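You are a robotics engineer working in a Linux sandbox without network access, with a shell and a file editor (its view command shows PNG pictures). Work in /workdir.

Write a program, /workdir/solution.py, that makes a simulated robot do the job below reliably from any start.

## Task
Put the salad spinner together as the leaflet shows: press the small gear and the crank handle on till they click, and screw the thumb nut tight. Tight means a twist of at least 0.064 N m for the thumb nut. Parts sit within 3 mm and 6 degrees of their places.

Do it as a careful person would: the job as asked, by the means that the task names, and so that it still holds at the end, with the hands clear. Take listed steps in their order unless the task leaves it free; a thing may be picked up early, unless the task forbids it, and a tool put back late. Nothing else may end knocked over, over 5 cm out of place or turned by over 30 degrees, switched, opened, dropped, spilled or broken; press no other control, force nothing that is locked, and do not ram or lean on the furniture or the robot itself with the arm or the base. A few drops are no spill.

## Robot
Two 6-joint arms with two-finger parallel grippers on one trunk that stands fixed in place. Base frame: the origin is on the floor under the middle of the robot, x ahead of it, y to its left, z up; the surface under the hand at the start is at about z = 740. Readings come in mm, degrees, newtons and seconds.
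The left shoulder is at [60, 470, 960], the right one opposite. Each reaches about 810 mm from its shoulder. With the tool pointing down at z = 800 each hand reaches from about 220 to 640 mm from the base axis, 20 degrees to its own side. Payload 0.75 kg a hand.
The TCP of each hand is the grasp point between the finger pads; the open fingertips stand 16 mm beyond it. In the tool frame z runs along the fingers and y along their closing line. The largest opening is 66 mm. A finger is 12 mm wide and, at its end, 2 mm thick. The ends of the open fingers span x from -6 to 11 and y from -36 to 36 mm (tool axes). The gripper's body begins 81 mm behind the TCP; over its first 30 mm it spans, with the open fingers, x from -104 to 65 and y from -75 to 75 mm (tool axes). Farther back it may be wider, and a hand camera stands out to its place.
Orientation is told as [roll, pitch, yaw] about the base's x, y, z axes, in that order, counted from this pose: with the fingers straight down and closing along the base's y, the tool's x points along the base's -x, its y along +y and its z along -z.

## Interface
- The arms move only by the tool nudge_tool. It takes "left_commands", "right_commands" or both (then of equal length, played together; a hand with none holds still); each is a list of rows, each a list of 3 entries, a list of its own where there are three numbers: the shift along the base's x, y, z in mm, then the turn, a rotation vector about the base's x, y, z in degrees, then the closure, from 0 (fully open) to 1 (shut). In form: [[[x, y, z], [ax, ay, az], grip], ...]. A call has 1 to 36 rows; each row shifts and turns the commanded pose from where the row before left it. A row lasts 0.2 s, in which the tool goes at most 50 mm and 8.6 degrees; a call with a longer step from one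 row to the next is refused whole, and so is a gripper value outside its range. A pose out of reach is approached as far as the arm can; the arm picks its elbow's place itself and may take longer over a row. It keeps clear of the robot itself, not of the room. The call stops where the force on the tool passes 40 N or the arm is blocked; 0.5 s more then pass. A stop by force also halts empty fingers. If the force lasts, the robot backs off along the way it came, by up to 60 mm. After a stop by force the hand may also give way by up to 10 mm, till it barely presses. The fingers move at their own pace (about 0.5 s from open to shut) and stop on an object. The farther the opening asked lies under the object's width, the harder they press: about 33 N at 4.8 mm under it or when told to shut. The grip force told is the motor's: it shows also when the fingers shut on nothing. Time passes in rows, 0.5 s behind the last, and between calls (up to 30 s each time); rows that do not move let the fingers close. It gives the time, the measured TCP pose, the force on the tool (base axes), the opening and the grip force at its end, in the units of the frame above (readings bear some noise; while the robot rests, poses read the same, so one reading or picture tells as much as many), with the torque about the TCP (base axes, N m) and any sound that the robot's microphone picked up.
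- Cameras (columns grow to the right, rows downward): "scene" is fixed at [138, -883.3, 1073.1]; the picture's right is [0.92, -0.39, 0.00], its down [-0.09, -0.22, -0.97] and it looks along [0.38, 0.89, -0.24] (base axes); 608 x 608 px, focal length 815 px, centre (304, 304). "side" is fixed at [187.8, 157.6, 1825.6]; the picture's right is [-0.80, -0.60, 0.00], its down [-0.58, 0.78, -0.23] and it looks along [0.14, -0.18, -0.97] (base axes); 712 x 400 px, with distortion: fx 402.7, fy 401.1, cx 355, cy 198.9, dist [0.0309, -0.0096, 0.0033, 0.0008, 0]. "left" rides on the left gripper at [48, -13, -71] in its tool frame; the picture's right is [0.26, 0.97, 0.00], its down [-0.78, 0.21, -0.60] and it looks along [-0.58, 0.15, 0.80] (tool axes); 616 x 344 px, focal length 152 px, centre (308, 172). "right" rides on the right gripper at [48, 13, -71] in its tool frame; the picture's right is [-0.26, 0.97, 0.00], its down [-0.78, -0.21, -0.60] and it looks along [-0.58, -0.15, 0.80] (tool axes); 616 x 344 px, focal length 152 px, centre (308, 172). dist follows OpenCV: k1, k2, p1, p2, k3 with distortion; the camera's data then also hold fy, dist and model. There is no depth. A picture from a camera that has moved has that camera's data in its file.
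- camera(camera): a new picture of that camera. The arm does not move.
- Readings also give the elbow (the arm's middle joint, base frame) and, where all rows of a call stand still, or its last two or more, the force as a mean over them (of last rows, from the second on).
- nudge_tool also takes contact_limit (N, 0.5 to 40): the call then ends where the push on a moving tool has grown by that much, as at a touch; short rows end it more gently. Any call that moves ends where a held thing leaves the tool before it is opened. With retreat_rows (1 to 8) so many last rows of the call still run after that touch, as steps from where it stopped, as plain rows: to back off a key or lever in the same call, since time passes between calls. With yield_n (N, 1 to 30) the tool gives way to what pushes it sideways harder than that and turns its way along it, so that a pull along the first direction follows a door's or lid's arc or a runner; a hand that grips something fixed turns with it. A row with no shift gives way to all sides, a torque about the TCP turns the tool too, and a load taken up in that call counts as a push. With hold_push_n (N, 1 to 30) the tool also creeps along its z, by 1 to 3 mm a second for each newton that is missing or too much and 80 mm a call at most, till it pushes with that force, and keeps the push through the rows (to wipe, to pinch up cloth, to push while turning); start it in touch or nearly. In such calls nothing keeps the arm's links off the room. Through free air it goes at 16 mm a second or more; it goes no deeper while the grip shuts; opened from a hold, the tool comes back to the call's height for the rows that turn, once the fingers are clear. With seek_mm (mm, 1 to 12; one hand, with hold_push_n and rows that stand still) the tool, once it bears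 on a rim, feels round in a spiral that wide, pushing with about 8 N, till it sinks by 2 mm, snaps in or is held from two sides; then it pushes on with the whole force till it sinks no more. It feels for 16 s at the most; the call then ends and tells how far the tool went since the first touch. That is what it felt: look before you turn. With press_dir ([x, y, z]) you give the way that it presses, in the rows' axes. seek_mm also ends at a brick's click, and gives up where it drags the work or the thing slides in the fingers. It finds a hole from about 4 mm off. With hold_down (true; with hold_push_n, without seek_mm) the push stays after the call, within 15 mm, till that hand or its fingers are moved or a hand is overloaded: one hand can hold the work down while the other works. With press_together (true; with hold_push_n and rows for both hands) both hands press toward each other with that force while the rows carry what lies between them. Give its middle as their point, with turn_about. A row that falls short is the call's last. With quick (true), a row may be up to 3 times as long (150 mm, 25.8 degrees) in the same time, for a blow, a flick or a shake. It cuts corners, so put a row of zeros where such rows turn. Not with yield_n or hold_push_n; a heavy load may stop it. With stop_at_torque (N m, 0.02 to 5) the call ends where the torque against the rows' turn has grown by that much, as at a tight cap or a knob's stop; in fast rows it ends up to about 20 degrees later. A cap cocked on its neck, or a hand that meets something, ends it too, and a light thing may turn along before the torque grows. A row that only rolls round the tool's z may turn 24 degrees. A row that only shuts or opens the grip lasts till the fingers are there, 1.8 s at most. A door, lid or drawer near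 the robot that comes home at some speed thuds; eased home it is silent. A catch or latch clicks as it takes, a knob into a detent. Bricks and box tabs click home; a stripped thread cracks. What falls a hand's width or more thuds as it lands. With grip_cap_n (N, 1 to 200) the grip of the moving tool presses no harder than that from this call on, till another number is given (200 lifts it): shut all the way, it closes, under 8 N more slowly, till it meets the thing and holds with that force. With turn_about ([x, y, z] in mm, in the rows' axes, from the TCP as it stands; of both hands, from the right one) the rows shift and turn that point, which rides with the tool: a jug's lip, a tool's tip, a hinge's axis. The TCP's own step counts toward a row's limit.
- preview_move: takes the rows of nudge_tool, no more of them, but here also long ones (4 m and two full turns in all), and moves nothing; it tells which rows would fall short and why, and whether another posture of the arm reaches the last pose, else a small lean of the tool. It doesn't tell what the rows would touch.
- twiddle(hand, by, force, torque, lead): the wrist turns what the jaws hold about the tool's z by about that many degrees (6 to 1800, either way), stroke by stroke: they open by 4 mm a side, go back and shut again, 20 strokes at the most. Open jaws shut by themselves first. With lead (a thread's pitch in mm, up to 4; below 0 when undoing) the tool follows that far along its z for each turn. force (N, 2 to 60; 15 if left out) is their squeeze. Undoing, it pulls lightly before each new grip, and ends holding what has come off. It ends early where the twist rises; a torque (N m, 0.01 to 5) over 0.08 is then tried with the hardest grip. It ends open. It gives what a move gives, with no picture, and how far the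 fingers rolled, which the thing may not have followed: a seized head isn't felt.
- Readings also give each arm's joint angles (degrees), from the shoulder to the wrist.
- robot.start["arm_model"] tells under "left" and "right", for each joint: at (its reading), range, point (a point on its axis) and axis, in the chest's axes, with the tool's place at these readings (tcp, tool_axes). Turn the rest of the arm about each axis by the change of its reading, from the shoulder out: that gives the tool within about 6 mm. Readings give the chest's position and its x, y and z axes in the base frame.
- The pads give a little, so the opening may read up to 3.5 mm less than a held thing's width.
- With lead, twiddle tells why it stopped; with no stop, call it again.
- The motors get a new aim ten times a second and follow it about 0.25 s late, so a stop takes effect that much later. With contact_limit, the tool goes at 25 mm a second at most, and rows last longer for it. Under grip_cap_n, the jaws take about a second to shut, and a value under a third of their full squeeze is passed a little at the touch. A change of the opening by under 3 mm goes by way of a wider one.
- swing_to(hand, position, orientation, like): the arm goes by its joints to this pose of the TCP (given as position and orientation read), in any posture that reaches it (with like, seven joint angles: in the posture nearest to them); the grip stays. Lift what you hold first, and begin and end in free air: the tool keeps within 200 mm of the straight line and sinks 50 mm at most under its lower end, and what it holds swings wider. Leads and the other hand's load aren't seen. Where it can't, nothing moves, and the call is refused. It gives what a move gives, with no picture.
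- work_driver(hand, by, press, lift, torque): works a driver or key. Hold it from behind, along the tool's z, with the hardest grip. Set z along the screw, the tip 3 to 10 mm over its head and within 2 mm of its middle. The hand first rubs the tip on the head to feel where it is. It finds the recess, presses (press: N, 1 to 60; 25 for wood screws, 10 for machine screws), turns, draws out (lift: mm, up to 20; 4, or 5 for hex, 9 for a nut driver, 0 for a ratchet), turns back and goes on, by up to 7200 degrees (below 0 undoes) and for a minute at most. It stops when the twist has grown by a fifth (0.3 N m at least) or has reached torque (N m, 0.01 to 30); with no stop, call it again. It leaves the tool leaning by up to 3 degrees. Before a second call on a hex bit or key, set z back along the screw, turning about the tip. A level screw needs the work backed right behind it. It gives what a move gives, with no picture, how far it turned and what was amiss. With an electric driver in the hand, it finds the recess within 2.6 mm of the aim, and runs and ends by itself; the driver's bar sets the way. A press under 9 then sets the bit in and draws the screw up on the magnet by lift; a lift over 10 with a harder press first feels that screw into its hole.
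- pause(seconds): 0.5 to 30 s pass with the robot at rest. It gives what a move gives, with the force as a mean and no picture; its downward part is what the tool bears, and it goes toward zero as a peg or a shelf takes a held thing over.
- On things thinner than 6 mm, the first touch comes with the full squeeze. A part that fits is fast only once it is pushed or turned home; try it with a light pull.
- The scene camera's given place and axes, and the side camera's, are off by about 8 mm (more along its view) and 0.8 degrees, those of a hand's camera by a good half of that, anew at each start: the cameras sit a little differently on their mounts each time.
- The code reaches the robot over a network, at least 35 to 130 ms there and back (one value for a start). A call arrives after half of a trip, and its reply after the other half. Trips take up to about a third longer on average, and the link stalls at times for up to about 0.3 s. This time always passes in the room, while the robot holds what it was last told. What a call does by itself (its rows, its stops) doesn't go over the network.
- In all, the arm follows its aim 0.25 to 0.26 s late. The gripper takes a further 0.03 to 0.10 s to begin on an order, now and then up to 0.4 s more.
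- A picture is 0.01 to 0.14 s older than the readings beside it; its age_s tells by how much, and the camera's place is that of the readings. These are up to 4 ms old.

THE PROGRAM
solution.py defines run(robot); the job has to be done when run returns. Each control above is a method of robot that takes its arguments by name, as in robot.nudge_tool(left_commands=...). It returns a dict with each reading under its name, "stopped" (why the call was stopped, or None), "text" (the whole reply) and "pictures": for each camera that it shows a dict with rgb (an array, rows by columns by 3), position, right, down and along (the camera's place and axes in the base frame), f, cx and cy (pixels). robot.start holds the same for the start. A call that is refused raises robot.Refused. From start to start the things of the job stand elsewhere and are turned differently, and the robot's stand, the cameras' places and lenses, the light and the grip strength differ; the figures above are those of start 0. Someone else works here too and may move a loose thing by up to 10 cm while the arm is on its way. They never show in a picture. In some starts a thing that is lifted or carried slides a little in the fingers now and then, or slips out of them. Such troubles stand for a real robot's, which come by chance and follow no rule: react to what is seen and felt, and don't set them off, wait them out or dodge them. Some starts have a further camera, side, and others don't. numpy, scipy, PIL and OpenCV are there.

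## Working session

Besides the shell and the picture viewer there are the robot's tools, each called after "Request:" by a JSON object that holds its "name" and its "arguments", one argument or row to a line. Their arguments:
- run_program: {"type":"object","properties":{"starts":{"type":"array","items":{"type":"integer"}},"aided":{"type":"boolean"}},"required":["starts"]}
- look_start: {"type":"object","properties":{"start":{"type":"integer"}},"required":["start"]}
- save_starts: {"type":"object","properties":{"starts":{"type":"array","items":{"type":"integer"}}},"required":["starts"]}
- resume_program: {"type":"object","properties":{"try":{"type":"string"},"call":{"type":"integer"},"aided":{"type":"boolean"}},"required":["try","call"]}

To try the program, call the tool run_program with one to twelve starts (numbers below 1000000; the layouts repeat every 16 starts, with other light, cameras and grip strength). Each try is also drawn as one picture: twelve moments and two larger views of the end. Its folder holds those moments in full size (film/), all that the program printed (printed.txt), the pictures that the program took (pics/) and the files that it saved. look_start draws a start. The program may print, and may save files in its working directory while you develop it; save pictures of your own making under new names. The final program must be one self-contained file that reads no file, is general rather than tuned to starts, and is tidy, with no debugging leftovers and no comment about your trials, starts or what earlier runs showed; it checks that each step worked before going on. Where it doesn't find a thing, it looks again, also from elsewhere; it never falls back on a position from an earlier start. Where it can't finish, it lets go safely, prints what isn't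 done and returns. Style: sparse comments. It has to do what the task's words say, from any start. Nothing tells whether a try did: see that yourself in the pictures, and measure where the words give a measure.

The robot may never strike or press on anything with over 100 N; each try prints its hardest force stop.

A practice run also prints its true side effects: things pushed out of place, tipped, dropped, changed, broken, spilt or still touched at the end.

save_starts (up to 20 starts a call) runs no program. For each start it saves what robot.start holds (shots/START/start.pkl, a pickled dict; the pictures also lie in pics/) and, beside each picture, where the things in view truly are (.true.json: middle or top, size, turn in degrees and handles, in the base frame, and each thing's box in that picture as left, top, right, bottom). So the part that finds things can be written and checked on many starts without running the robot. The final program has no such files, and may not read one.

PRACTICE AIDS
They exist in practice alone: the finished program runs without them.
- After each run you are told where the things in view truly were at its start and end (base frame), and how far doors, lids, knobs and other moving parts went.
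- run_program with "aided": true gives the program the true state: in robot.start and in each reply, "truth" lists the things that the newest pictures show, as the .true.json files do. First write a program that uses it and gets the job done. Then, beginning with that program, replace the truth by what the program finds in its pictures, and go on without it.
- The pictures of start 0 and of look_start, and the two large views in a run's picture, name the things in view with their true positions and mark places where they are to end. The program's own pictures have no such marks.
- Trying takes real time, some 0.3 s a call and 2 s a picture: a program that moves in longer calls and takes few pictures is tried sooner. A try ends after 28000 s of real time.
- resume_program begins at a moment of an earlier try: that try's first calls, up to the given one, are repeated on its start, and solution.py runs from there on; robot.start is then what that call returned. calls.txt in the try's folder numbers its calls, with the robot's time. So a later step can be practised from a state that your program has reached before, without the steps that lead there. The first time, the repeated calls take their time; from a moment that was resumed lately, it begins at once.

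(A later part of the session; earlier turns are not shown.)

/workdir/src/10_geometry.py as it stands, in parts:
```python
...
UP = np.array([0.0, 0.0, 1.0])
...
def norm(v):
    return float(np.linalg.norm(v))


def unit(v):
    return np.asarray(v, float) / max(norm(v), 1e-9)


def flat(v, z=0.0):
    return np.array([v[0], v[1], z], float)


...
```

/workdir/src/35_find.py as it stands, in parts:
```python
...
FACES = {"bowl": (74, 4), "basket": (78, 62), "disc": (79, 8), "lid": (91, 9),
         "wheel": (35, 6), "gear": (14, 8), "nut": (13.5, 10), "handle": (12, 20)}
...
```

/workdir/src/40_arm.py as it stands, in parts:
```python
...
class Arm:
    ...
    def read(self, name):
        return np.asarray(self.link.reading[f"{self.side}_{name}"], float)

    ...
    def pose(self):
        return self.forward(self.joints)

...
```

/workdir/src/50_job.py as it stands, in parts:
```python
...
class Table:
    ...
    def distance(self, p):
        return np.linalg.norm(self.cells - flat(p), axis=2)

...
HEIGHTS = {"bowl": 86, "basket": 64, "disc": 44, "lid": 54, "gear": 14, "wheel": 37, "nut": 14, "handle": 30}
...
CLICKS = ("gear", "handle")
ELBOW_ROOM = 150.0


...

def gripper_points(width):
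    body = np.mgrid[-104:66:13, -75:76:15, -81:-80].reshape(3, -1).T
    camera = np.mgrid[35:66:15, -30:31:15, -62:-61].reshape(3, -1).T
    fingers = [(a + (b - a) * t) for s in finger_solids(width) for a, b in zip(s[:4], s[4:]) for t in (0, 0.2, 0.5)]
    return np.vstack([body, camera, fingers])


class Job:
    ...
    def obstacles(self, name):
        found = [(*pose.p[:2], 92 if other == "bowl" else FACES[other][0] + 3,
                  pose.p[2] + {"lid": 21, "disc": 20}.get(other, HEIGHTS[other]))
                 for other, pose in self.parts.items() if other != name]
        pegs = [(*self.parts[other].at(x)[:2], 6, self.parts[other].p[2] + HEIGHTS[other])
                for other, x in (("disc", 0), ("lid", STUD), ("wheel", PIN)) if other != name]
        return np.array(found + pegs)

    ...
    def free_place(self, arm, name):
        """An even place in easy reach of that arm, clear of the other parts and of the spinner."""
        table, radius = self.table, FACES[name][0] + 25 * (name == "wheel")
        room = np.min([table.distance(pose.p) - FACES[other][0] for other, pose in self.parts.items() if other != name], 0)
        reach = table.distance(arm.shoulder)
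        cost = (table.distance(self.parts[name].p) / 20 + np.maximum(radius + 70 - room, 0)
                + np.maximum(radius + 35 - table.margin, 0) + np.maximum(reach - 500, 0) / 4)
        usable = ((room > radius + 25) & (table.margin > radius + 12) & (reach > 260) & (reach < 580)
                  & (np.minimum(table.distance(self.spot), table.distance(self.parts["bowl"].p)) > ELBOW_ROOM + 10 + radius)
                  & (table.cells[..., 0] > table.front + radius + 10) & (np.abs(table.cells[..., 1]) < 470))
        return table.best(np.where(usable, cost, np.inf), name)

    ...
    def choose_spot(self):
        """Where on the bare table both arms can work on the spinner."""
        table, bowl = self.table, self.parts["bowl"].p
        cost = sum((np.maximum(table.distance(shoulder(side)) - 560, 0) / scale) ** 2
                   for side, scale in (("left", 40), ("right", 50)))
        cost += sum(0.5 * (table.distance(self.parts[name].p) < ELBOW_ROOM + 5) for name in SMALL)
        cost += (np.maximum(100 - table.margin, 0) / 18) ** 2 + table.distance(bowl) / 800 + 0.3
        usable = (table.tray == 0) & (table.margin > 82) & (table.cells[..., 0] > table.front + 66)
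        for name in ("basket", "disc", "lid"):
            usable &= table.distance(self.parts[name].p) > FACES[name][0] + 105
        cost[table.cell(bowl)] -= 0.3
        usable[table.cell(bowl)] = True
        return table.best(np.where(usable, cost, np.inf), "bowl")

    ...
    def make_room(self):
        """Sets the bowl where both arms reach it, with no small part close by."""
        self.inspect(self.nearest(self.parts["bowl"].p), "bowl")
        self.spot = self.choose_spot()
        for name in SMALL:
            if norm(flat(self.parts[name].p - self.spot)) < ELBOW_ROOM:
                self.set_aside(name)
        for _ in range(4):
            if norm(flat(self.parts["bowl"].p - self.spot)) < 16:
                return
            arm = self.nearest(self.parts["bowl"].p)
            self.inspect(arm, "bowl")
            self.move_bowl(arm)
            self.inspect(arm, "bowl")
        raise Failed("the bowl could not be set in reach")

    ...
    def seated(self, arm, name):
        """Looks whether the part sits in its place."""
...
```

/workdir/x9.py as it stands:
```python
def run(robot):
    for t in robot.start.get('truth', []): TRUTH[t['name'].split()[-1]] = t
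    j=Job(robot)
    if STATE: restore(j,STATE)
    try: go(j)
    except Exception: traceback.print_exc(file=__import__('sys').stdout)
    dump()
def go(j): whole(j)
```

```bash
    def insert(self, arm, name, Q, offset):
        """Brings the held part down on its seat; where it catches, tries again a little to the side."""
        seat = SEATS[name]
        depth = seat.entry - seat.home
        out = unit(flat(self.entry(name) - arm.shoulder))
        across, stride = np.cross(UP, out), 1.3 if name in SMALL else 3.0
        for a, b in ((0, 0), (0, 0), (1, 0), (-1, 0), (0, 1), (0, -1), (1.5, 1.5), (-1.5, -1.5), (1.5, -1.5), (-1.5, 1.5)):
            target = lambda: self.entry(name) + offset + stride * (a * out + b * across)
            arm.lower(*arm.tool_pose(target() + 8 * UP, Q))
            if self.measure(arm) > depth:
                arm.aim(arm.held.p, target(), 0.4 if name in SMALL else 0.7)
            arm.dip(max(arm.part_pose().p[2] - target()[2], 0) + 3)
            home = target() - (depth + 5) * UP
            arm.push(*arm.tool_pose(home, Q), 0.0)
            if name in CLICKS and "snap" in self.link.heard:
                return self.clicked.add(name)
            gap = self.measure(arm)
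            if gap < depth - 2 or gap < seat.slack:
                arm.push(*arm.tool_pose(flat(arm.part_pose().p, home[2]), Q), seat.force)
                if name in CLICKS and "snap" in self.link.heard:
                    return self.clicked.add(name)
                gap = self.measure(arm) if gap > seat.slack else gap
            if gap < seat.slack:
                return
            if name == "wheel" and gap < 13:
                Q = spin(wrap(heading(Q[:, 0]) + 4 - heading(self.entry(name) - self.parts["gear"].p), 12)
                         + heading(self.entry(name) - self.parts["gear"].p))
            arm.rise(max(depth - gap, 0) + (9 if name == "nut" else 16), 5.0)
        raise Failed(f"the {name} does not go on")

    def seated(self, arm, name):
        """Looks whether the part sits in its place."""
        seat = SEATS[name]
        home = self.parts[seat.parent].at(seat.x, seat.home)
        view = self.look_from(arm, home - 15 * unit(flat(home - arm.shoulder)))
        pose = detect(view, name, home[2], home, 45)
        if pose is None:
            return False
        self.parts[name] = pose
        return norm(flat(pose.p - home)) < 7 and pose.p[2] - home[2] < seat.slack + 1.5 and tilt_of(pose.R) < 4

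    def put_on(self, name):
        seat = SEATS[name]
        arm, lean, needed = self.choose_arm(name, self.entry(name))
        if name in SMALL and needed > max(lean + 8, 20):
            self.set_aside(name)
            arm, lean, _ = self.choose_arm(name, self.entry(name))
        view = self.inspect(arm, seat.parent)
        if name == "basket" and norm(flat(self.parts["bowl"].p - self.spot)) > 30:
            self.make_room()
            view = self.inspect(self.take(arm.side), "bowl")
        if name == "wheel":
            self.parts["gear"] = detect(view, "gear", self.level_of("gear"), self.parts["lid"].p, 20) or self.parts["gear"]
        offset = self.find_stud(view, name)
        target = self.entry(name) + offset
        self.pick(arm, name, self.lean_for(arm, target + 45 * UP, REACH - 15))
        Q = spin(self.meshing_turn(target)) if name == "wheel" else self.level_turn(arm, target)
        self.carry(arm, target + 25 * UP if name in SMALL else flat(target, self.ceiling), Q)
        self.measure(arm)
        if name not in SMALL:
            self.check_spinner(arm, seat.parent)
        self.insert(arm, name, Q, offset)
        self.release(arm)
        if not self.seated(arm, name):
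            raise Failed(f"the {name} is not in its place")
        self.mounted.append(name)

    # ------------------------------------------------------------ the thumb nut

    def turn_till_tight(self, arm, free):
        """Small turns at the end of the thread; free is what the torque reads while the nut turns easily."""
        firm = 0
        for _ in range(8):
            if arm.twist > 163:
                break
            arm.roll(3.0)
            firm += arm.read("torque")[2] - free > 0.11
            if firm == 2:
                return True
        return False

    def screw_nut(self):
        arm = self.nearest(self.parts["nut"].p)
        view = self.inspect(arm, "wheel")
        wheel = self.parts["wheel"]
        nut = detect(view, "nut", wheel.p[2] + 27, wheel.p, 25)
        if nut is None:
            raise Failed("the nut is not on the stud")
        p, R = flat(nut.p, wheel.p[2] + 44.5), tool_frame(heading(nut.p - arm.shoulder) + 150, 0)
        arm.closure = 1 - 38 / OPEN
        arm.travel(p + 35 * UP, R, 0.0)
        arm.settle_on(p + 30 * UP, R)
        if not arm.lower(p + UP, R):
            raise Failed("the fingers don't get round the nut")
        free, tight = [0.0], False
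        for _ in range(14):
            arm.grip(0, grip_cap_n=15)
            if abs(arm.width - WIDTHS["nut"]) > 2.5:
                break
            if arm.roll(150 - arm.twist, 20.0, stop_at_torque=0.08):
                tight = self.turn_till_tight(arm, np.median(free))
                if tight:
                    break
            else:
                free.append(arm.read("torque")[2])
            arm.grip(37)
            miss = p - arm.pose[0]
            arm.play_rows([(0.6 * miss * (np.abs(miss) > [1.5, 1.5, 2.0]), np.zeros(3))])
            arm.roll(-150 - arm.twist)
        arm.grip(38, grip_cap_n=200)
        arm.rise(35)
        view = self.inspect(arm, "wheel")
        wheel = self.parts["wheel"]
        nut = detect(view, "nut", wheel.p[2] + 24, wheel.p, 25)
        if not tight or nut is None or nut.p[2] - wheel.p[2] > 26.5:
            raise Failed("the nut is not tight")
        self.parts["nut"] = nut

    # ------------------------------------------------------------ the whole job

    def let_go(self):
        """Sets down what a hand still holds, and draws the hands up."""
        for arm in self.arms.values():
            name = arm.holds
            if name and arm.width > 0.5 * WIDTHS[name]:
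                self.set_down(arm, self.parts[name].p, spin(heading(self.parts[name].R[:, 0])))
            elif arm.pose[0][2] < self.ceiling + 10:
                arm.grip(min(arm.width + 14, OPEN), grip_cap_n=200)
                arm.rise(self.ceiling + 10 - arm.pose[0][2])
            arm.holds = None

    def attempt(self, step, tries=4):
        for _ in range(tries):
            try:
                self.let_go()
                step()
                return True
            except Failed as trouble:
                print(f"Trouble: {trouble}.")
        return False

    def steps(self):
        put = lambda name: lambda: self.put_on(name)
        return [("find the parts", self.survey), ("set the bowl in reach", self.make_room),
                ("put the basket in", put("basket")), ("put the drive disc on", put("disc")),
                ("put the lid on", put("lid")), ("press the small gear on", put("gear")),
                ("put the crank wheel on", put("wheel")), ("put the thumb nut on", put("nut")),
                ("screw the thumb nut tight", self.screw_nut), ("press the crank handle on", put("handle"))]

    def clear_hands(self):
        for arm in self.arms.values():
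            self.park(arm)


def run(robot):
    job = Job(robot)
    steps = job.steps()
    while steps and job.attempt(steps[0][1]):
        steps.pop(0)
    job.attempt(job.clear_hands)
    print("Not done: " + "; ".join(words for words, _ in steps) if steps else "The salad spinner is put together.")
E
sed -i 's/^import cv2$/from collections import namedtuple\n\nimport cv2/' src/10_geometry.py
python3 - <<'E'
s=open('/workdir/hook.py').read()
s=s.replace('''next(("peg "+n for n, s in PEGS.items() if s is shape), None) or '?')''','''"stud" if shape is STUD_TIP else '?')''')
s=s.replace('''    if isinstance(o, dict): return {a: freeze(b)''','''    if isinstance(o, Table): return ('Table', {a: b for a, b in o.__dict__.items() if a not in ('cells', 'margin')} | {'tray': cv2.imencode('.png', o.tray)[1]})
    if isinstance(o, dict): return {a: freeze(b)''')
s=s.replace('''    if isinstance(o, dict): return {a: thaw(b)''','''    if isinstance(o, tuple) and len(o) == 2 and isinstance(o[0], str) and o[0] == 'Table':
        t = Table.__new__(Table); t.__dict__.update(o[1]); t.tray = cv2.imdecode(t.tray, 0)
        t.cells = np.dstack([*(np.indices(t.SIZE) * t.STEP + t.CORNER[:, None, None]), np.zeros(t.SIZE)])
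        t.margin = sum(cv2.distanceTransform(m, cv2.DIST_L2, 5) for m in (t.tray, 1 - t.tray)) * t.STEP
        return t
    if isinstance(o, dict): return {a: thaw(b)''')
s=s.replace("call=len(LOG), job=","call=len(LOG)+BASE[0], job=").replace("print(f'== {tag} at call {len(LOG)}","print(f'== {tag} at call {len(LOG)+BASE[0]}")
s=s.replace("LOG, FITS, STATES, TRUTH = [], [], {}, {}","LOG, FITS, STATES, TRUTH, BASE = [], [], {}, {}, [0]")
s=s.replace("job.__dict__.update(thaw(d['job']))","job.__dict__.update(thaw(d['job'])); BASE[0] = d['call']")
s=s.replace("TRUTH[t['name'].split()[1]] = t","TRUTH[t['name'].split()[-1]] = t")
s=s.replace('''f"true {t['centre'][:2]} z{t['foot_top_z']} yaw{t['yaw']} tilt{t['tilt']}" if t else \'\'''','''f"T({t['centre'][0]:.0f},{t['centre'][1]:.0f} z{t['foot_top_z'][0]:.0f} y{t['yaw']:.0f} t{t['tilt']})" if t and 'tilt' in t else \'\'''')
s=s.replace('''def ps(p): return f'{p.p} tilt {rotvec(swing(UP, p.R[:, 2]))[:2]} yaw {heading(p.R[:, 0]):.1f} s{p.support:.2f}/{p.count}\'''','''def v3(p): return ','.join(f'{x:.1f}' for x in p)
def ps(p): return f'({v3(p.p)} y{heading(p.R[:, 0]):.0f} t{tilt_of(p.R):.1f}' + (f' s{p.support:.2f}/{p.count})' if p.count else ')') if p else 'None\'''')
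s+='''
def after(cls, name, say):
    inner = getattr(cls, name)
    def outer(self, *a, **k):
        r = inner(self, *a, **k); text = say(self, r, *a, **k)
        if text: print(f' {len(LOG)+BASE[0]} {name}: {text}')
        return r
    setattr(cls, name, outer)
def ori_s(arm): p, R = arm.pose; return f'{arm.side[0]} lean{tilt_of(R @ DOWN):.0f} q6 {arm.twist:.0f} str{arm.stretch(p, R):.0f}'
def part_s(arm): return f'{ps(arm.part_pose())} {tr(arm.holds)} F{arm.read("ft_force")[2]:.0f}' if arm.holds else ''
def survey_s(j, r):
    err = lambda n, p: v3(p.at(9.9 * (n == 'wheel')) - flat(TRUTH[n]['centre'], TRUTH[n]['foot_top_z'][0])) if n in TRUTH else v3(p.p)
    return ' '.join(f'{n}({err(n, p)})' for n, p in j.parts.items()) + f' front {j.table.front:.0f} ' + ' '.join(f'{s[0]}[{v3(a.offset)}]' for s, a in j.arms.items())
after(Job, 'survey', survey_s)
after(Job, 'choose_spot', lambda j, r: v3(r))
after(Job, 'search', lambda j, r, n: f'{n} {ps(r)} {tr(n)}')
after(Job, 'inspect', lambda j, r, arm, n: f'{n} {ps(j.parts[n])} {tr(n)}')
after(Job, 'find_stud', lambda j, r, v, n: v3(r) if n in ('wheel', 'nut') else '')
after(Job, 'pick', lambda j, r, arm, n, lean: f'{n} {ps(j.parts[n])} {ori_s(arm)} w{arm.width} held {v3(arm.held.p)} {tr(n)}')
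after(Job, 'measure', lambda j, r, arm: f'gap {r:.1f} off {v3((arm.part_pose().p - j.entry(arm.holds))[:2])} held {v3(arm.held.p)} s{[f for f in FITS if f["name"] == arm.holds][-1]["result"][2]:.2f} w{arm.width} {part_s(arm)}' + (f' on {ps(j.parts[SEATS[arm.holds].parent])}' if arm.holds in SMALL else ''))
after(Job, 'check_spinner', lambda j, r, arm, n: f'{v3(FITS[-1]["result"][0] - j.parts[n].p)} s{FITS[-1]["result"][2]:.2f}' if FITS[-1]['name'] == n else 'unseen')
after(Job, 'release', lambda j, r, arm: '')
after(Job, 'set_down', lambda j, r, arm, p, Q: v3(p))
after(Job, 'seated', lambda j, r, arm, n: f'{r} {ps(j.parts[n])} rel {v3(j.parts[n].p - j.parts[SEATS[n].parent].at(SEATS[n].x, SEATS[n].home))} {tr(n)}')
after(Arm, 'push', lambda arm, r, p, R, force, *a: f'{force} {part_s(arm)}')
after(Arm, 'dip', lambda arm, r, d: part_s(arm))
after(Arm, 'lower', lambda arm, r, p, R: '' if r else f'BLOCKED {v3(arm.pose[0] - p)}')
after(Arm, 'roll', lambda arm, r, a, *b, **k: f'{a:.0f} tcp {v3(arm.pose[0])} q6 {arm.twist:.0f} T{arm.read("torque")[2]} w{arm.width} {tr("nut")} {tr("lid")}')
def whole(j, first=0, last=99):
    j.next = getattr(j, 'next', first)
    for i, (words, step) in enumerate(j.steps()):
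        if j.next <= i <= last:
            if not j.attempt(step, TRIES): print('NOT DONE', words); break
            j.next = i + 1; mark(j, str(i))
    j.attempt(j.clear_hands)
TRIES = 3
'''
open('/workdir/hook.py','w').write(s)
s=open('/workdir/lg.py').read()
s=s.replace("PEGS[f['name'][4:]] if 'peg' in f['name']","STUD_TIP if f['name']=='stud'")
open('/workdir/lg.py','w').write(s)
E
cat xr.py - > x9.py <<'E'
def go(j): whole(j)
E
sed -i "s/split()\[1\]/split()[-1]/" xr.py x9.py; python3 build.py x9.py; grep -n "twiddle\|swing_to" runs/024*/solution.py | head -5
cat > t23.py <<'E'
# planner check on true layouts
from dev import *
exec(open('src/40_arm.py').read()+open('src/50_job.py').read())
class Rb: start={}
for s in range(16):
    T=truth(s); j=Job(Rb)
    for n,t in T.items():
        w=n.split()[-1]
        if w in FACES:
            p=flat(t['centre'],t['foot_top_z'][0]); j.parts[w]=Pose(p-9.9*toward(t['yaw'])*(w=='wheel'),spin(t['yaw']))
    t=Table.__new__(Table); t.cells=np.dstack([*(np.indices(t.SIZE)*t.STEP+t.CORNER[:,None,None]),np.zeros(t.SIZE)]); t.tray=np.zeros(t.SIZE,np.uint8)
    trays=[x for n,x in T.items() if 'tray' in n and 'size' in x]
    if s==3: trays.append(dict(centre=[495,360],size=[300,340],yaw=-90))
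    for x in trays:
        l=(t.cells-flat(x['centre']))@spin(x['yaw']); t.tray|=((abs(l[...,0])<150)&(abs(l[...,1])<170)).astype(np.uint8)
    t.margin=sum(cv2.distanceTransform(m,cv2.DIST_L2,5) for m in (t.tray,1-t.tray))*4; t.front=min(p.p[0]-FACES[n][0] for n,p in j.parts.items()); j.table=t
    j.take=lambda side:j.arms[side]
    j.spot=j.choose_spot(); out=f'{s}: bowl {j.parts["bowl"].p[:2]} -> {j.spot[:2]} L{norm(flat(j.spot-shoulder("left"))):.0f} R{norm(flat(j.spot-shoulder("right"))):.0f} m{t.margin[t.cell(j.spot)]:.0f}'
    for n in SMALL:
        if norm(flat(j.parts[n].p-j.spot))<ELBOW_ROOM:
            arm,_,need=j.choose_arm(n); c=j.plan_grasp(arm,n,0)[0]; q=j.free_place(arm,n); out+=f' | {n} {arm.side[0]}{need:.0f} c{c:.0f}->{q[:2]}'; j.parts[n].p=q
    j.parts['bowl'].p=j.spot; out+='\n      '
    for n,seat in SEATS.items():
        e=j.entry(n); arm,lean,need=j.choose_arm(n,e); c,p,R=j.plan_grasp(arm,n,lean); out+=f' {n}:{arm.side[0]}{lean}/{need:.0f} c{c-need:.0f} q{arm.inverse(p,R)[5]:.0f}'
        j.parts[n]=Pose(j.parts[seat.parent].at(seat.x,seat.home),spin(heading(shoulder('right')-j.spot)))
    print(out,'stud',min(norm(flat(j.parts['nut'].p-shoulder(h))) for h in SIDE).__round__())
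E
python3 t23.py
```

```text
984:    o=[0,0,50.]; j.link.call('swing_to',hand=h,position=[355,-37,980.],orientation=o,like=arm.read('joint angles').tolist()); C[:]=np.array([355,-37,980.]),ori(o); arm.lead=np.zeros(6); st('swung')
0: bowl [516. -26.] -> [320.  36.] L506 R569 m100 | gear r2 c3->[ 328. -200.] | nut r0 c0->[ 416. -404.]
       basket:l0/0 c0 q-0 disc:l0/0 c-0 q0 lid:r5/5 c0 q-68 gear:r5/5 c0 q-0 wheel:r0/0 c0 q108 nut:r0/0 c0 q-0 handle:r0/0 c9 q20 stud 519
1: bowl [465.  35.] -> [368.   0.] L562 R562 m108 | nut r0 c0->[ 480. -456.]
       basket:l0/0 c0 q-0 disc:l1/1 c0 q-0 lid:r3/3 c-0 q-62 gear:r3/3 c0 q-11 wheel:r0/0 c3 q-155 nut:r0/0 c0 q0 handle:r0/0 c3 q10 stud 512
2: bowl [555.  84.] -> [344.  40.] L515 R584 m96 | gear r0 c2->[ 372. -132.] | nut r0 c1->[ 316. -416.]
       basket:l0/0 c0 q-0 disc:l0/0 c0 q0 lid:r9/9 c0 q-64 gear:r9/9 c0 q-26 wheel:r0/0 c-0 q-136 nut:r0/0 c0 q-0 handle:r0/0 c0 q-0 stud 534
3: bowl [445.  73.] -> [408.  40.] L553 R617 m96
       basket:l0/0 c0 q-0 disc:l0/0 c-0 q-0 lid:r18/18 c0 q-72 gear:r18/18 c0 q-17 wheel:r6/6 c-0 q132 nut:r6/6 c1 q-77 handle:r0/0 c0 q-0 stud 568
4: bowl [420. -29.] -> [360. -12.] L568 R548 m100
       basket:l0/0 c-0 q-0 disc:l2/6 c-0 q0 lid:r0/0 c0 q-72 gear:r0/0 c14 q150 wheel:r0/0 c0 q37 nut:r0/0 c-0 q0 handle:r0/0 c3 q-0 stud 498
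5: bowl [515. -15.] -> [388.   4.] L570 R576 m104 | gear r6 c7->[ 392. -212.] | nut r0 c0->[ 472. -408.]
       basket:l1/1 c-0 q-0 disc:l3/5 c0 q-0 lid:r7/7 c-0 q-73 gear:r7/7 c-0 q0 wheel:r0/0 c0 q-153 nut:r0/0 c0 q0 handle:r0/0 c1 q-50 stud 527
6: bowl [438.  41.] -> [432.  20.] L584 R615 m128
       basket:l5/5 c0 q0 disc:l7/7 c-0 q0 lid:r18/18 c0 q34 gear:r18/18 c4 q-74 wheel:r6/6 c-0 q118 nut:r6/6 c-0 q0 handle:r0/0 c1 q0 stud 566
7: bowl [519. 132.] -> [376. 100.] L487 R652 m88 | gear l0 c0->[376. 340.]
       basket:l0/0 c-0 q0 disc:l0/0 c0 q-0 lid:r28/28 c0 q-73 gear:l0/0 c0 q-0 wheel:r16/16 c0 q146 nut:r16/16 c1 q71 handle:r3/7 c-0 q-0 stud 506
8: bowl [522. -18.] -> [408.   8.] L578 R591 m124 | gear r4 c5->[ 368. -200.]
       basket:l4/4 c0 q-0 disc:l5/5 c0 q-0 lid:r11/11 c0 q-79 gear:r11/11 c0 q0 wheel:r0/0 c-0 q-30 nut:r0/0 c0 q-0 handle:r0/0 c0 q-0 stud 542
9: bowl [465.  35.] -> [368.   0.] L562 R562 m108 | nut r0 c0->[ 344. -216.]
       basket:l0/0 c-0 q0 disc:l1/1 c0 q0 lid:r3/3 c-0 q70 gear:r3/3 c29 q-62 wheel:r0/0 c0 q72 nut:r0/0 c0 q20 handle:r0/0 c56 q-90 stud 512
10: bowl [533.  48.] -> [372.   0.] L564 R564 m108 | nut r0 c0->[ 328. -456.]
       basket:l0/0 c0 q-0 disc:l1/1 c0 q-0 lid:r4/4 c0 q-65 gear:r4/4 c0 q0 wheel:r0/0 c0 q148 nut:r0/0 c0 q0 handle:r0/0 c55 q60 stud 515
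11: bowl [343. -57.] -> [336. -28.] L569 R521 m100
       basket:l1/1 c0 q-0 disc:l3/3 c-0 q-0 lid:r0/0 c0 q-66 gear:r0/32 c0 q34 wheel:r0/0 c2 q-64 nut:r0/0 c2 q80 handle:r0/6 c0 q-11 stud 472
12: bowl [576. -24.] -> [368.   0.] L562 R562 m106 | gear r0 c0->[ 392. -204.]
       basket:l0/0 c-0 q0 disc:l1/1 c0 q0 lid:r3/3 c-0 q138 gear:r3/3 c0 q11 wheel:r0/0 c0 q-72 nut:r0/0 c0 q0 handle:r0/0 c0 q20 stud 512
13: bowl [514. 110.] -> [344.  84.] L479 R623 m92 | gear r0 c7->[328. -92.]
       basket:l0/0 c0 q0 disc:l0/0 c-0 q0 lid:r20/20 c-0 q-69 gear:r20/20 c-0 q-0 wheel:r8/8 c-0 q-63 nut:r8/8 c-0 q0 handle:r0/0 c3 q0 stud 503
14: bowl [486.  50.] -> [404.   8.] L576 R589 m116 | gear r0 c1->[ 444. -164.]
       basket:l3/3 c-0 q-0 disc:l5/9 c0 q0 lid:r10/10 c1 q-67 gear:r10/10 c1 q-38 wheel:r0/0 c0 q-68 nut:r0/0 c0 q20 handle:r0/0 c0 q-0 stud 539
15: bowl [512.  53.] -> [368.   0.] L562 R562 m116 | nut r0 c0->[ 308. -168.]
       basket:l0/0 c0 q0 disc:l1/1 c0 q0 lid:r3/3 c-0 q-65 gear:r3/3 c-0 q0 wheel:r0/0 c0 q-95 nut:r0/0 c3 q150 handle:r0/0 c3 q0 stud 512
```

```bash
cd /workdir && cat > ed.py <<'E'
def sub(f,a,b,n=1):
    f='/workdir/'+f; s=open(f).read(); assert s.count(a)==n,(f,a,s.count(a)); open(f,'w').write(s.replace(a,b))
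J='src/50_job.py'; A='src/40_arm.py'; F='src/35_find.py'; S='src/30_shapes.py'; V='src/20_vision.py'
E
python3 - <<'E'
from ed import *
sub(J,'ELBOW_ROOM = 150.0\n','')
sub(J,'''def gripper_points(width):''','''def elbow_room(offset):
    """By how much the gripper clears the spinner and its crank when it picks something at that offset from it."""
    crank = 60 * unit([-0.55, -0.83, 0])
    return np.minimum(np.linalg.norm(offset[..., :2], axis=-1) - 145, np.linalg.norm((offset - crank)[..., :2], axis=-1) - 135)


def gripper_points(width):''')
sub(J,'''        found = [(*pose.p[:2], 92 if other == "bowl" else FACES[other][0] + 3,
                  pose.p[2] + {"lid": 21, "disc": 20}.get(other, HEIGHTS[other]))''','''        found = [(*pose.p[:2], 92 if other == "bowl" else FACES[other][0] + 3,
                  pose.p[2] + {"lid": 10, "disc": 11, "wheel": 22}.get(other, HEIGHTS[other]))''')
sub(J,'''                  & (np.minimum(table.distance(self.spot), table.distance(self.parts["bowl"].p)) > ELBOW_ROOM + 10 + radius)''','''                  & (np.minimum(*(elbow_room(table.cells - p) for p in (self.spot, self.parts["bowl"].p))) > radius + 5)''')
sub(J,'''(table.distance(self.parts[name].p) < ELBOW_ROOM + 5)''','''(elbow_room(self.parts[name].p - table.cells) < 5)''')
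sub(J,'''norm(flat(self.parts[name].p - self.spot)) < ELBOW_ROOM:''','''elbow_room(self.parts[name].p - self.spot) < 0:''')
sub(J,'table.front + 66','max(table.front + 68, 350)')
sub(J,'target + 45 * UP','target + 35 * UP',2)
sub(J,'''        if not self.seated(arm, name):''','''        if not self.seated(arm, name) and name not in self.clicked:''')
sub(J,'''            elif arm.pose[0][2] < self.ceiling + 10:''','''            elif arm.pose[0][2] < self.ceiling - 10:''')
sub('t23.py','norm(flat(j.parts[n].p-j.spot))<ELBOW_ROOM','elbow_room(j.parts[n].p-j.spot)<0')
E
python3 t23.py; python3 build.py x9.py
```

```text
0: bowl [516. -26.] -> [368.   0.] L562 R562 m136 | gear r2 c3->[ 328. -204.] | nut r0 c0->[ 416. -404.] | handle r0 c0->[ 564. -416.]
       basket:l0/0 c0 q-0 disc:l0/0 c-0 q0 lid:r2/2 c0 q-65 gear:r2/2 c-0 q0 wheel:r0/0 c0 q108 nut:r0/0 c0 q-0 handle:r0/0 c-0 q-0 stud 512
1: bowl [465.  35.] -> [368.   0.] L562 R562 m108 | nut r0 c0->[ 480. -456.]
       basket:l0/0 c0 q-0 disc:l0/0 c0 q0 lid:r2/2 c0 q-61 gear:r2/2 c0 q-0 wheel:r0/0 c3 q-155 nut:r0/0 c0 q0 handle:r0/0 c3 q10 stud 512
2: bowl [555.  84.] -> [352.  40.] L520 R588 m96 | gear r0 c2->[ 372. -156.] | nut r0 c1->[ 316. -416.]
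       basket:l0/0 c0 q-0 disc:l0/0 c0 q0 lid:r9/9 c0 q-64 gear:r9/9 c0 q0 wheel:r0/0 c-0 q-136 nut:r0/0 c0 q-0 handle:r0/0 c0 q-0 stud 538
3: bowl [445.  73.] -> [412.  36.] L559 R616 m92 | gear r0 c0->[ 376. -168.]
       basket:l0/0 c0 q-0 disc:l0/0 c-0 q-0 lid:r18/18 c0 q-72 gear:r18/18 c0 q0 wheel:r5/5 c0 q131 nut:r5/5 c1 q-76 handle:r0/0 c0 q-0 stud 567
4: bowl [420. -29.] -> [364. -12.] L570 R550 m100 | gear r0 c0->[ 488. -460.]
       basket:l1/1 c-0 q-0 disc:l2/6 c-0 q0 lid:r0/0 c0 q-72 gear:r0/0 c0 q0 wheel:r0/0 c0 q37 nut:r0/0 c-0 q0 handle:r0/0 c3 q-0 stud 500
5: bowl [515. -15.] -> [392.   4.] L572 R579 m104 | gear r6 c7->[ 392. -212.] | nut r0 c0->[ 472. -408.]
       basket:l2/2 c-0 q-0 disc:l3/5 c0 q-0 lid:r7/7 c-0 q-73 gear:r7/7 c-0 q0 wheel:r0/0 c0 q-153 nut:r0/0 c0 q0 handle:r0/0 c1 q-50 stud 529
6: bowl [438.  41.] -> [436.  24.] L583 R621 m132 | gear r0 c4->[ 420. -200.]
       basket:l5/5 c0 q0 disc:l6/6 c-0 q0 lid:r19/19 c0 q35 gear:r19/19 c-0 q-0 wheel:r6/6 c-0 q118 nut:r6/6 c-0 q0 handle:r0/0 c0 q0 stud 571
7: bowl [519. 132.] -> [376. 112.] L478 R662 m100 | gear l0 c0->[376. 340.]
       basket:l0/0 c-0 q0 disc:l0/0 c0 q-0 lid:r31/31 c-0 q-77 gear:l0/0 c0 q-0 wheel:r18/18 c0 q147 nut:r18/18 c1 q74 handle:r5/7 c-0 q-0 stud 497
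8: bowl [522. -18.] -> [412.   8.] L581 R594 m124 | gear r4 c5->[ 368. -200.]
       basket:l4/4 c0 q-0 disc:l6/6 c-0 q-0 lid:r11/11 c0 q-79 gear:r11/11 c0 q0 wheel:r0/0 c-0 q-30 nut:r0/0 c0 q-0 handle:r0/0 c0 q-0 stud 544
9: bowl [465.  35.] -> [368.   0.] L562 R562 m108 | nut r0 c0->[ 344. -216.] | handle r0 c3->[ 360. -452.]
       basket:l0/0 c-0 q0 disc:l0/0 c0 q-0 lid:r2/2 c0 q69 gear:r2/4 c8 q-62 wheel:r0/0 c0 q72 nut:r0/0 c0 q-0 handle:r0/0 c0 q0 stud 512
10: bowl [533.  48.] -> [372.  36.] L535 R594 m144 | nut r0 c0->[ 328. -456.]
       basket:l0/0 c0 q-0 disc:l0/0 c0 q-0 lid:r11/11 c0 q-71 gear:r11/11 c0 q0 wheel:r0/0 c0 q148 nut:r0/0 c0 q0 handle:r0/0 c0 q20 stud 545
11: bowl [343. -57.] -> [352. -24.] L574 R533 m96
       basket:l2/2 c0 q-0 disc:l4/4 c0 q0 lid:r0/0 c0 q-66 gear:l6/30 c0 q-33 wheel:r0/0 c0 q-74 nut:r0/0 c2 q80 handle:r0/6 c-0 q0 stud 484
12: bowl [576. -24.] -> [368.   0.] L562 R562 m106 | gear r0 c0->[ 392. -204.]
       basket:l0/0 c-0 q0 disc:l0/0 c0 q0 lid:r2/2 c0 q137 gear:r2/2 c0 q-0 wheel:r0/0 c0 q-72 nut:r0/0 c0 q0 handle:r0/0 c0 q20 stud 512
13: bowl [514. 110.] -> [352.  84.] L484 R626 m92 | gear r0 c7->[ 300. -364.]
       basket:l0/0 c0 q0 disc:l0/0 c-0 q0 lid:r20/20 c-0 q-69 gear:r20/20 c0 q156 wheel:r8/8 c-0 q-63 nut:r8/8 c-0 q0 handle:r0/0 c3 q0 stud 507
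14: bowl [486.  50.] -> [404.   8.] L576 R589 m116 | gear r0 c1->[ 436. -184.]
       basket:l3/3 c-0 q-0 disc:l4/8 c-0 q0 lid:r10/10 c1 q-67 gear:r10/10 c-0 q-0 wheel:r0/0 c0 q-68 nut:r0/0 c0 q20 handle:r0/0 c0 q-0 stud 539
15: bowl [512.  53.] -> [368.   0.] L562 R562 m116 | nut r0 c0->[ 320. -468.]
       basket:l0/0 c0 q0 disc:l0/0 c0 q0 lid:r2/2 c0 q-64 gear:r2/2 c-0 q-0 wheel:r0/0 c0 q-95 nut:r0/0 c0 q0 handle:r0/0 c3 q0 stud 512
```

Request:
{"name": "run_program", "arguments": {
  "starts": [0],
  "aided": true
}}

```text
start 0: the program ran to its end; ended at 539 s after 443 calls; force stops 0; side effects: none; picture: runs/027_start0/film.png
truly, at the start (base frame, mm): spinner bowl middle [516.0, -26.0, 783.0], turned 6.0 degrees; spinner basket middle [367.0, 336.0, 776.0], turned -89.0 degrees; drive disc middle [521.0, 232.0, 766.0], turned -89.0 degrees; spinner lid middle [497.0, -257.0, 771.0], turned -91.0 degrees; crank wheel middle [304.0, -365.0, 762.0], turned 93.0 degrees; small gear middle [381.0, 18.0, 747.0], turned -8.0 degrees; thumb nut middle [266.0, 21.0, 747.0], turned -18.0 degrees; crank handle middle [389.0, -103.0, 755.0], turned -173.0 degrees; black parts tray middle [434.0, -301.0, 746.0], turned -91.0 degrees; grey parts tray middle [443.0, 286.0, 746.0], turned -89.0 degrees
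truly, at the end (base frame, mm): spinner bowl middle [382.0, -6.0, 783.0], turned 0.0 degrees; spinner basket middle [381.0, -6.0, 781.0], turned -129.0 degrees; drive disc middle [382.0, -5.0, 829.0], turned -127.0 degrees; spinner lid middle [383.0, -5.0, 847.0], turned -141.0 degrees; crank wheel middle [336.0, -42.0, 859.0], turned -146.0 degrees; small gear middle [382.0, -5.0, 848.0], turned 45.0 degrees; thumb nut middle [343.0, -37.0, 870.0], turned -49.0 degrees; crank handle middle [304.0, -64.0, 878.0], turned -163.0 degrees; black parts tray middle [434.0, -300.0, 746.0], turned -91.0 degrees; grey parts tray middle [443.0, 286.0, 746.0], turned -89.0 degrees; green napkin middle [447.0, -636.0, 758.0]
149 T-0.03 w37.3 T(347,-46 z868 y159 t0) T(374,-3 z820 y-122 t0)
 376 roll: 300 tcp 342.7,-42.4,883.8 q6 149 T0.01 w26.2 T(347,-46 z867 y-139 t1) T(374,-3 z819 y-122 t0)
 379 roll: -300 tcp 343.5,-42.9,883.7 q6 -150 T0.02 w37.0 T(346,-46 z867 y-139 t0) T(373,-3 z820 y-122 t0)
 381 roll: 300 tcp 341.8,-41.8,883.1 q6 150 T0.0 w25.7 T(346,-46 z866 y-78 t0) T(375,-4 z819 y-125 t0)
 384 roll: -300 tcp 343.6,-42.0,884.9 q6 -150 T0.01 w37.0 T(346,-46 z865 y-78 t0) T(375,-4 z820 y-125 t0)
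 386 roll: 300 tcp 342.8,-42.0,884.9 q6 149 T0.0 w26.2 T(347,-47 z865 y-17 t1) T(375,-5 z819 y-124 t0)
 389 roll: -299 tcp 345.8,-41.9,884.7 q6 -149 T0.05 w37.1 T(347,-47 z864 y-17 t0) T(375,-4 z820 y-124 t0)
 391 roll: 299 tcp 344.2,-42.4,884.7 q6 149 T-0.01 w26.3 T(348,-48 z864 y44 t0) T(377,-7 z819 y-125 t0)
 394 roll: -299 tcp 344.6,-42.4,883.6 q6 -149 T0.02 w37.3 T(348,-48 z863 y44 t0) T(378,-6 z820 y-125 t0)
   [396] stopped in row 6 (right hand): the torque grew by the amount asked; the commanded pose is now the measured one
 396 roll: 300 tcp 344.4,-41.5,883.4 q6 -64 T-0.12 w26.1 T(347,-42 z863 y-39 t0) T(381,-4 z820 y-132 t0)
 397 roll: 3 tcp 343.9,-41.5,883.5 q6 -62 T0.01 w26.1 T(346,-42 z863 y-41 t0) T(381,-5 z820 y-133 t0)
 398 roll: 3 tcp 343.7,-41.0,883.5 q6 -60 T0.13 w26.1 T(346,-42 z863 y-44 t0) T(383,-6 z820 y-136 t0)
 399 roll: 3 tcp 341.8,-40.1,883.3 q6 -56 T0.1 w26.1 T(345,-41 z863 y-46 t0) T(383,-7 z820 y-138 t0)
 400 roll: 3 tcp 339.5,-38.7,883.6 q6 -53 T0.14 w26.1 T(343,-39 z863 y-49 t0) T(382,-7 z820 y-141 t0)
 405 inspect: wheel (338.4,-37.3,840.4 y-146 t0.2 s0.70/167) T(335,-45 z841 y-147 t0)
== 8 at call 405 clock 500.5 pics 64
 407 inspect: wheel (338.4,-37.4,840.5 y-146 t0.1 s0.68/164) T(335,-45 z841 y-147 t0)
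 416 pick: handle (561.1,-412.9,745.5 y-0 t0.0 s1.00/53) r lean0 q6 1 str509 w22.1 held 3.4,-0.0,27.0 T(565,-416 z769 y145 t0)
 419 measure: gap 38.7 off 1.1,-4.4 held 3.3,0.2,25.9 s0.72 w22.1 (299.5,-68.2,901.2 y53 t0.4) T(305,-69 z899 y-163 t0) F-2 on (338.5,-37.0,840.7 y-146 t0.3 s0.80/48)
 423 measure: gap 24.5 off 1.1,1.9 held 3.4,0.2,25.7 s0.78 w22.1 (299.1,-62.6,887.1 y53 t0.5) T(304,-64 z885 y-163 t1) F-0 on (338.2,-37.6,841.1 y-146 t0.7 s0.74/49)
 432 dip: (295.7,-66.0,874.7 y53 t1.7) T(301,-67 z872 y-162 t2) F1
   [434] heard: snap
 436 push: 0.0 (297.9,-63.4,863.8 y53 t0.4) T(303,-64 z861 y-163 t2) F-0
 441 seated: True (299.5,-61.9,864.5 y-0 t0.1 s0.74/37) rel 1.4,2.5,2.0 T(304,-64 z863 y-163 t0)
== 9 at call 441 clock 536.2 pics 69
```

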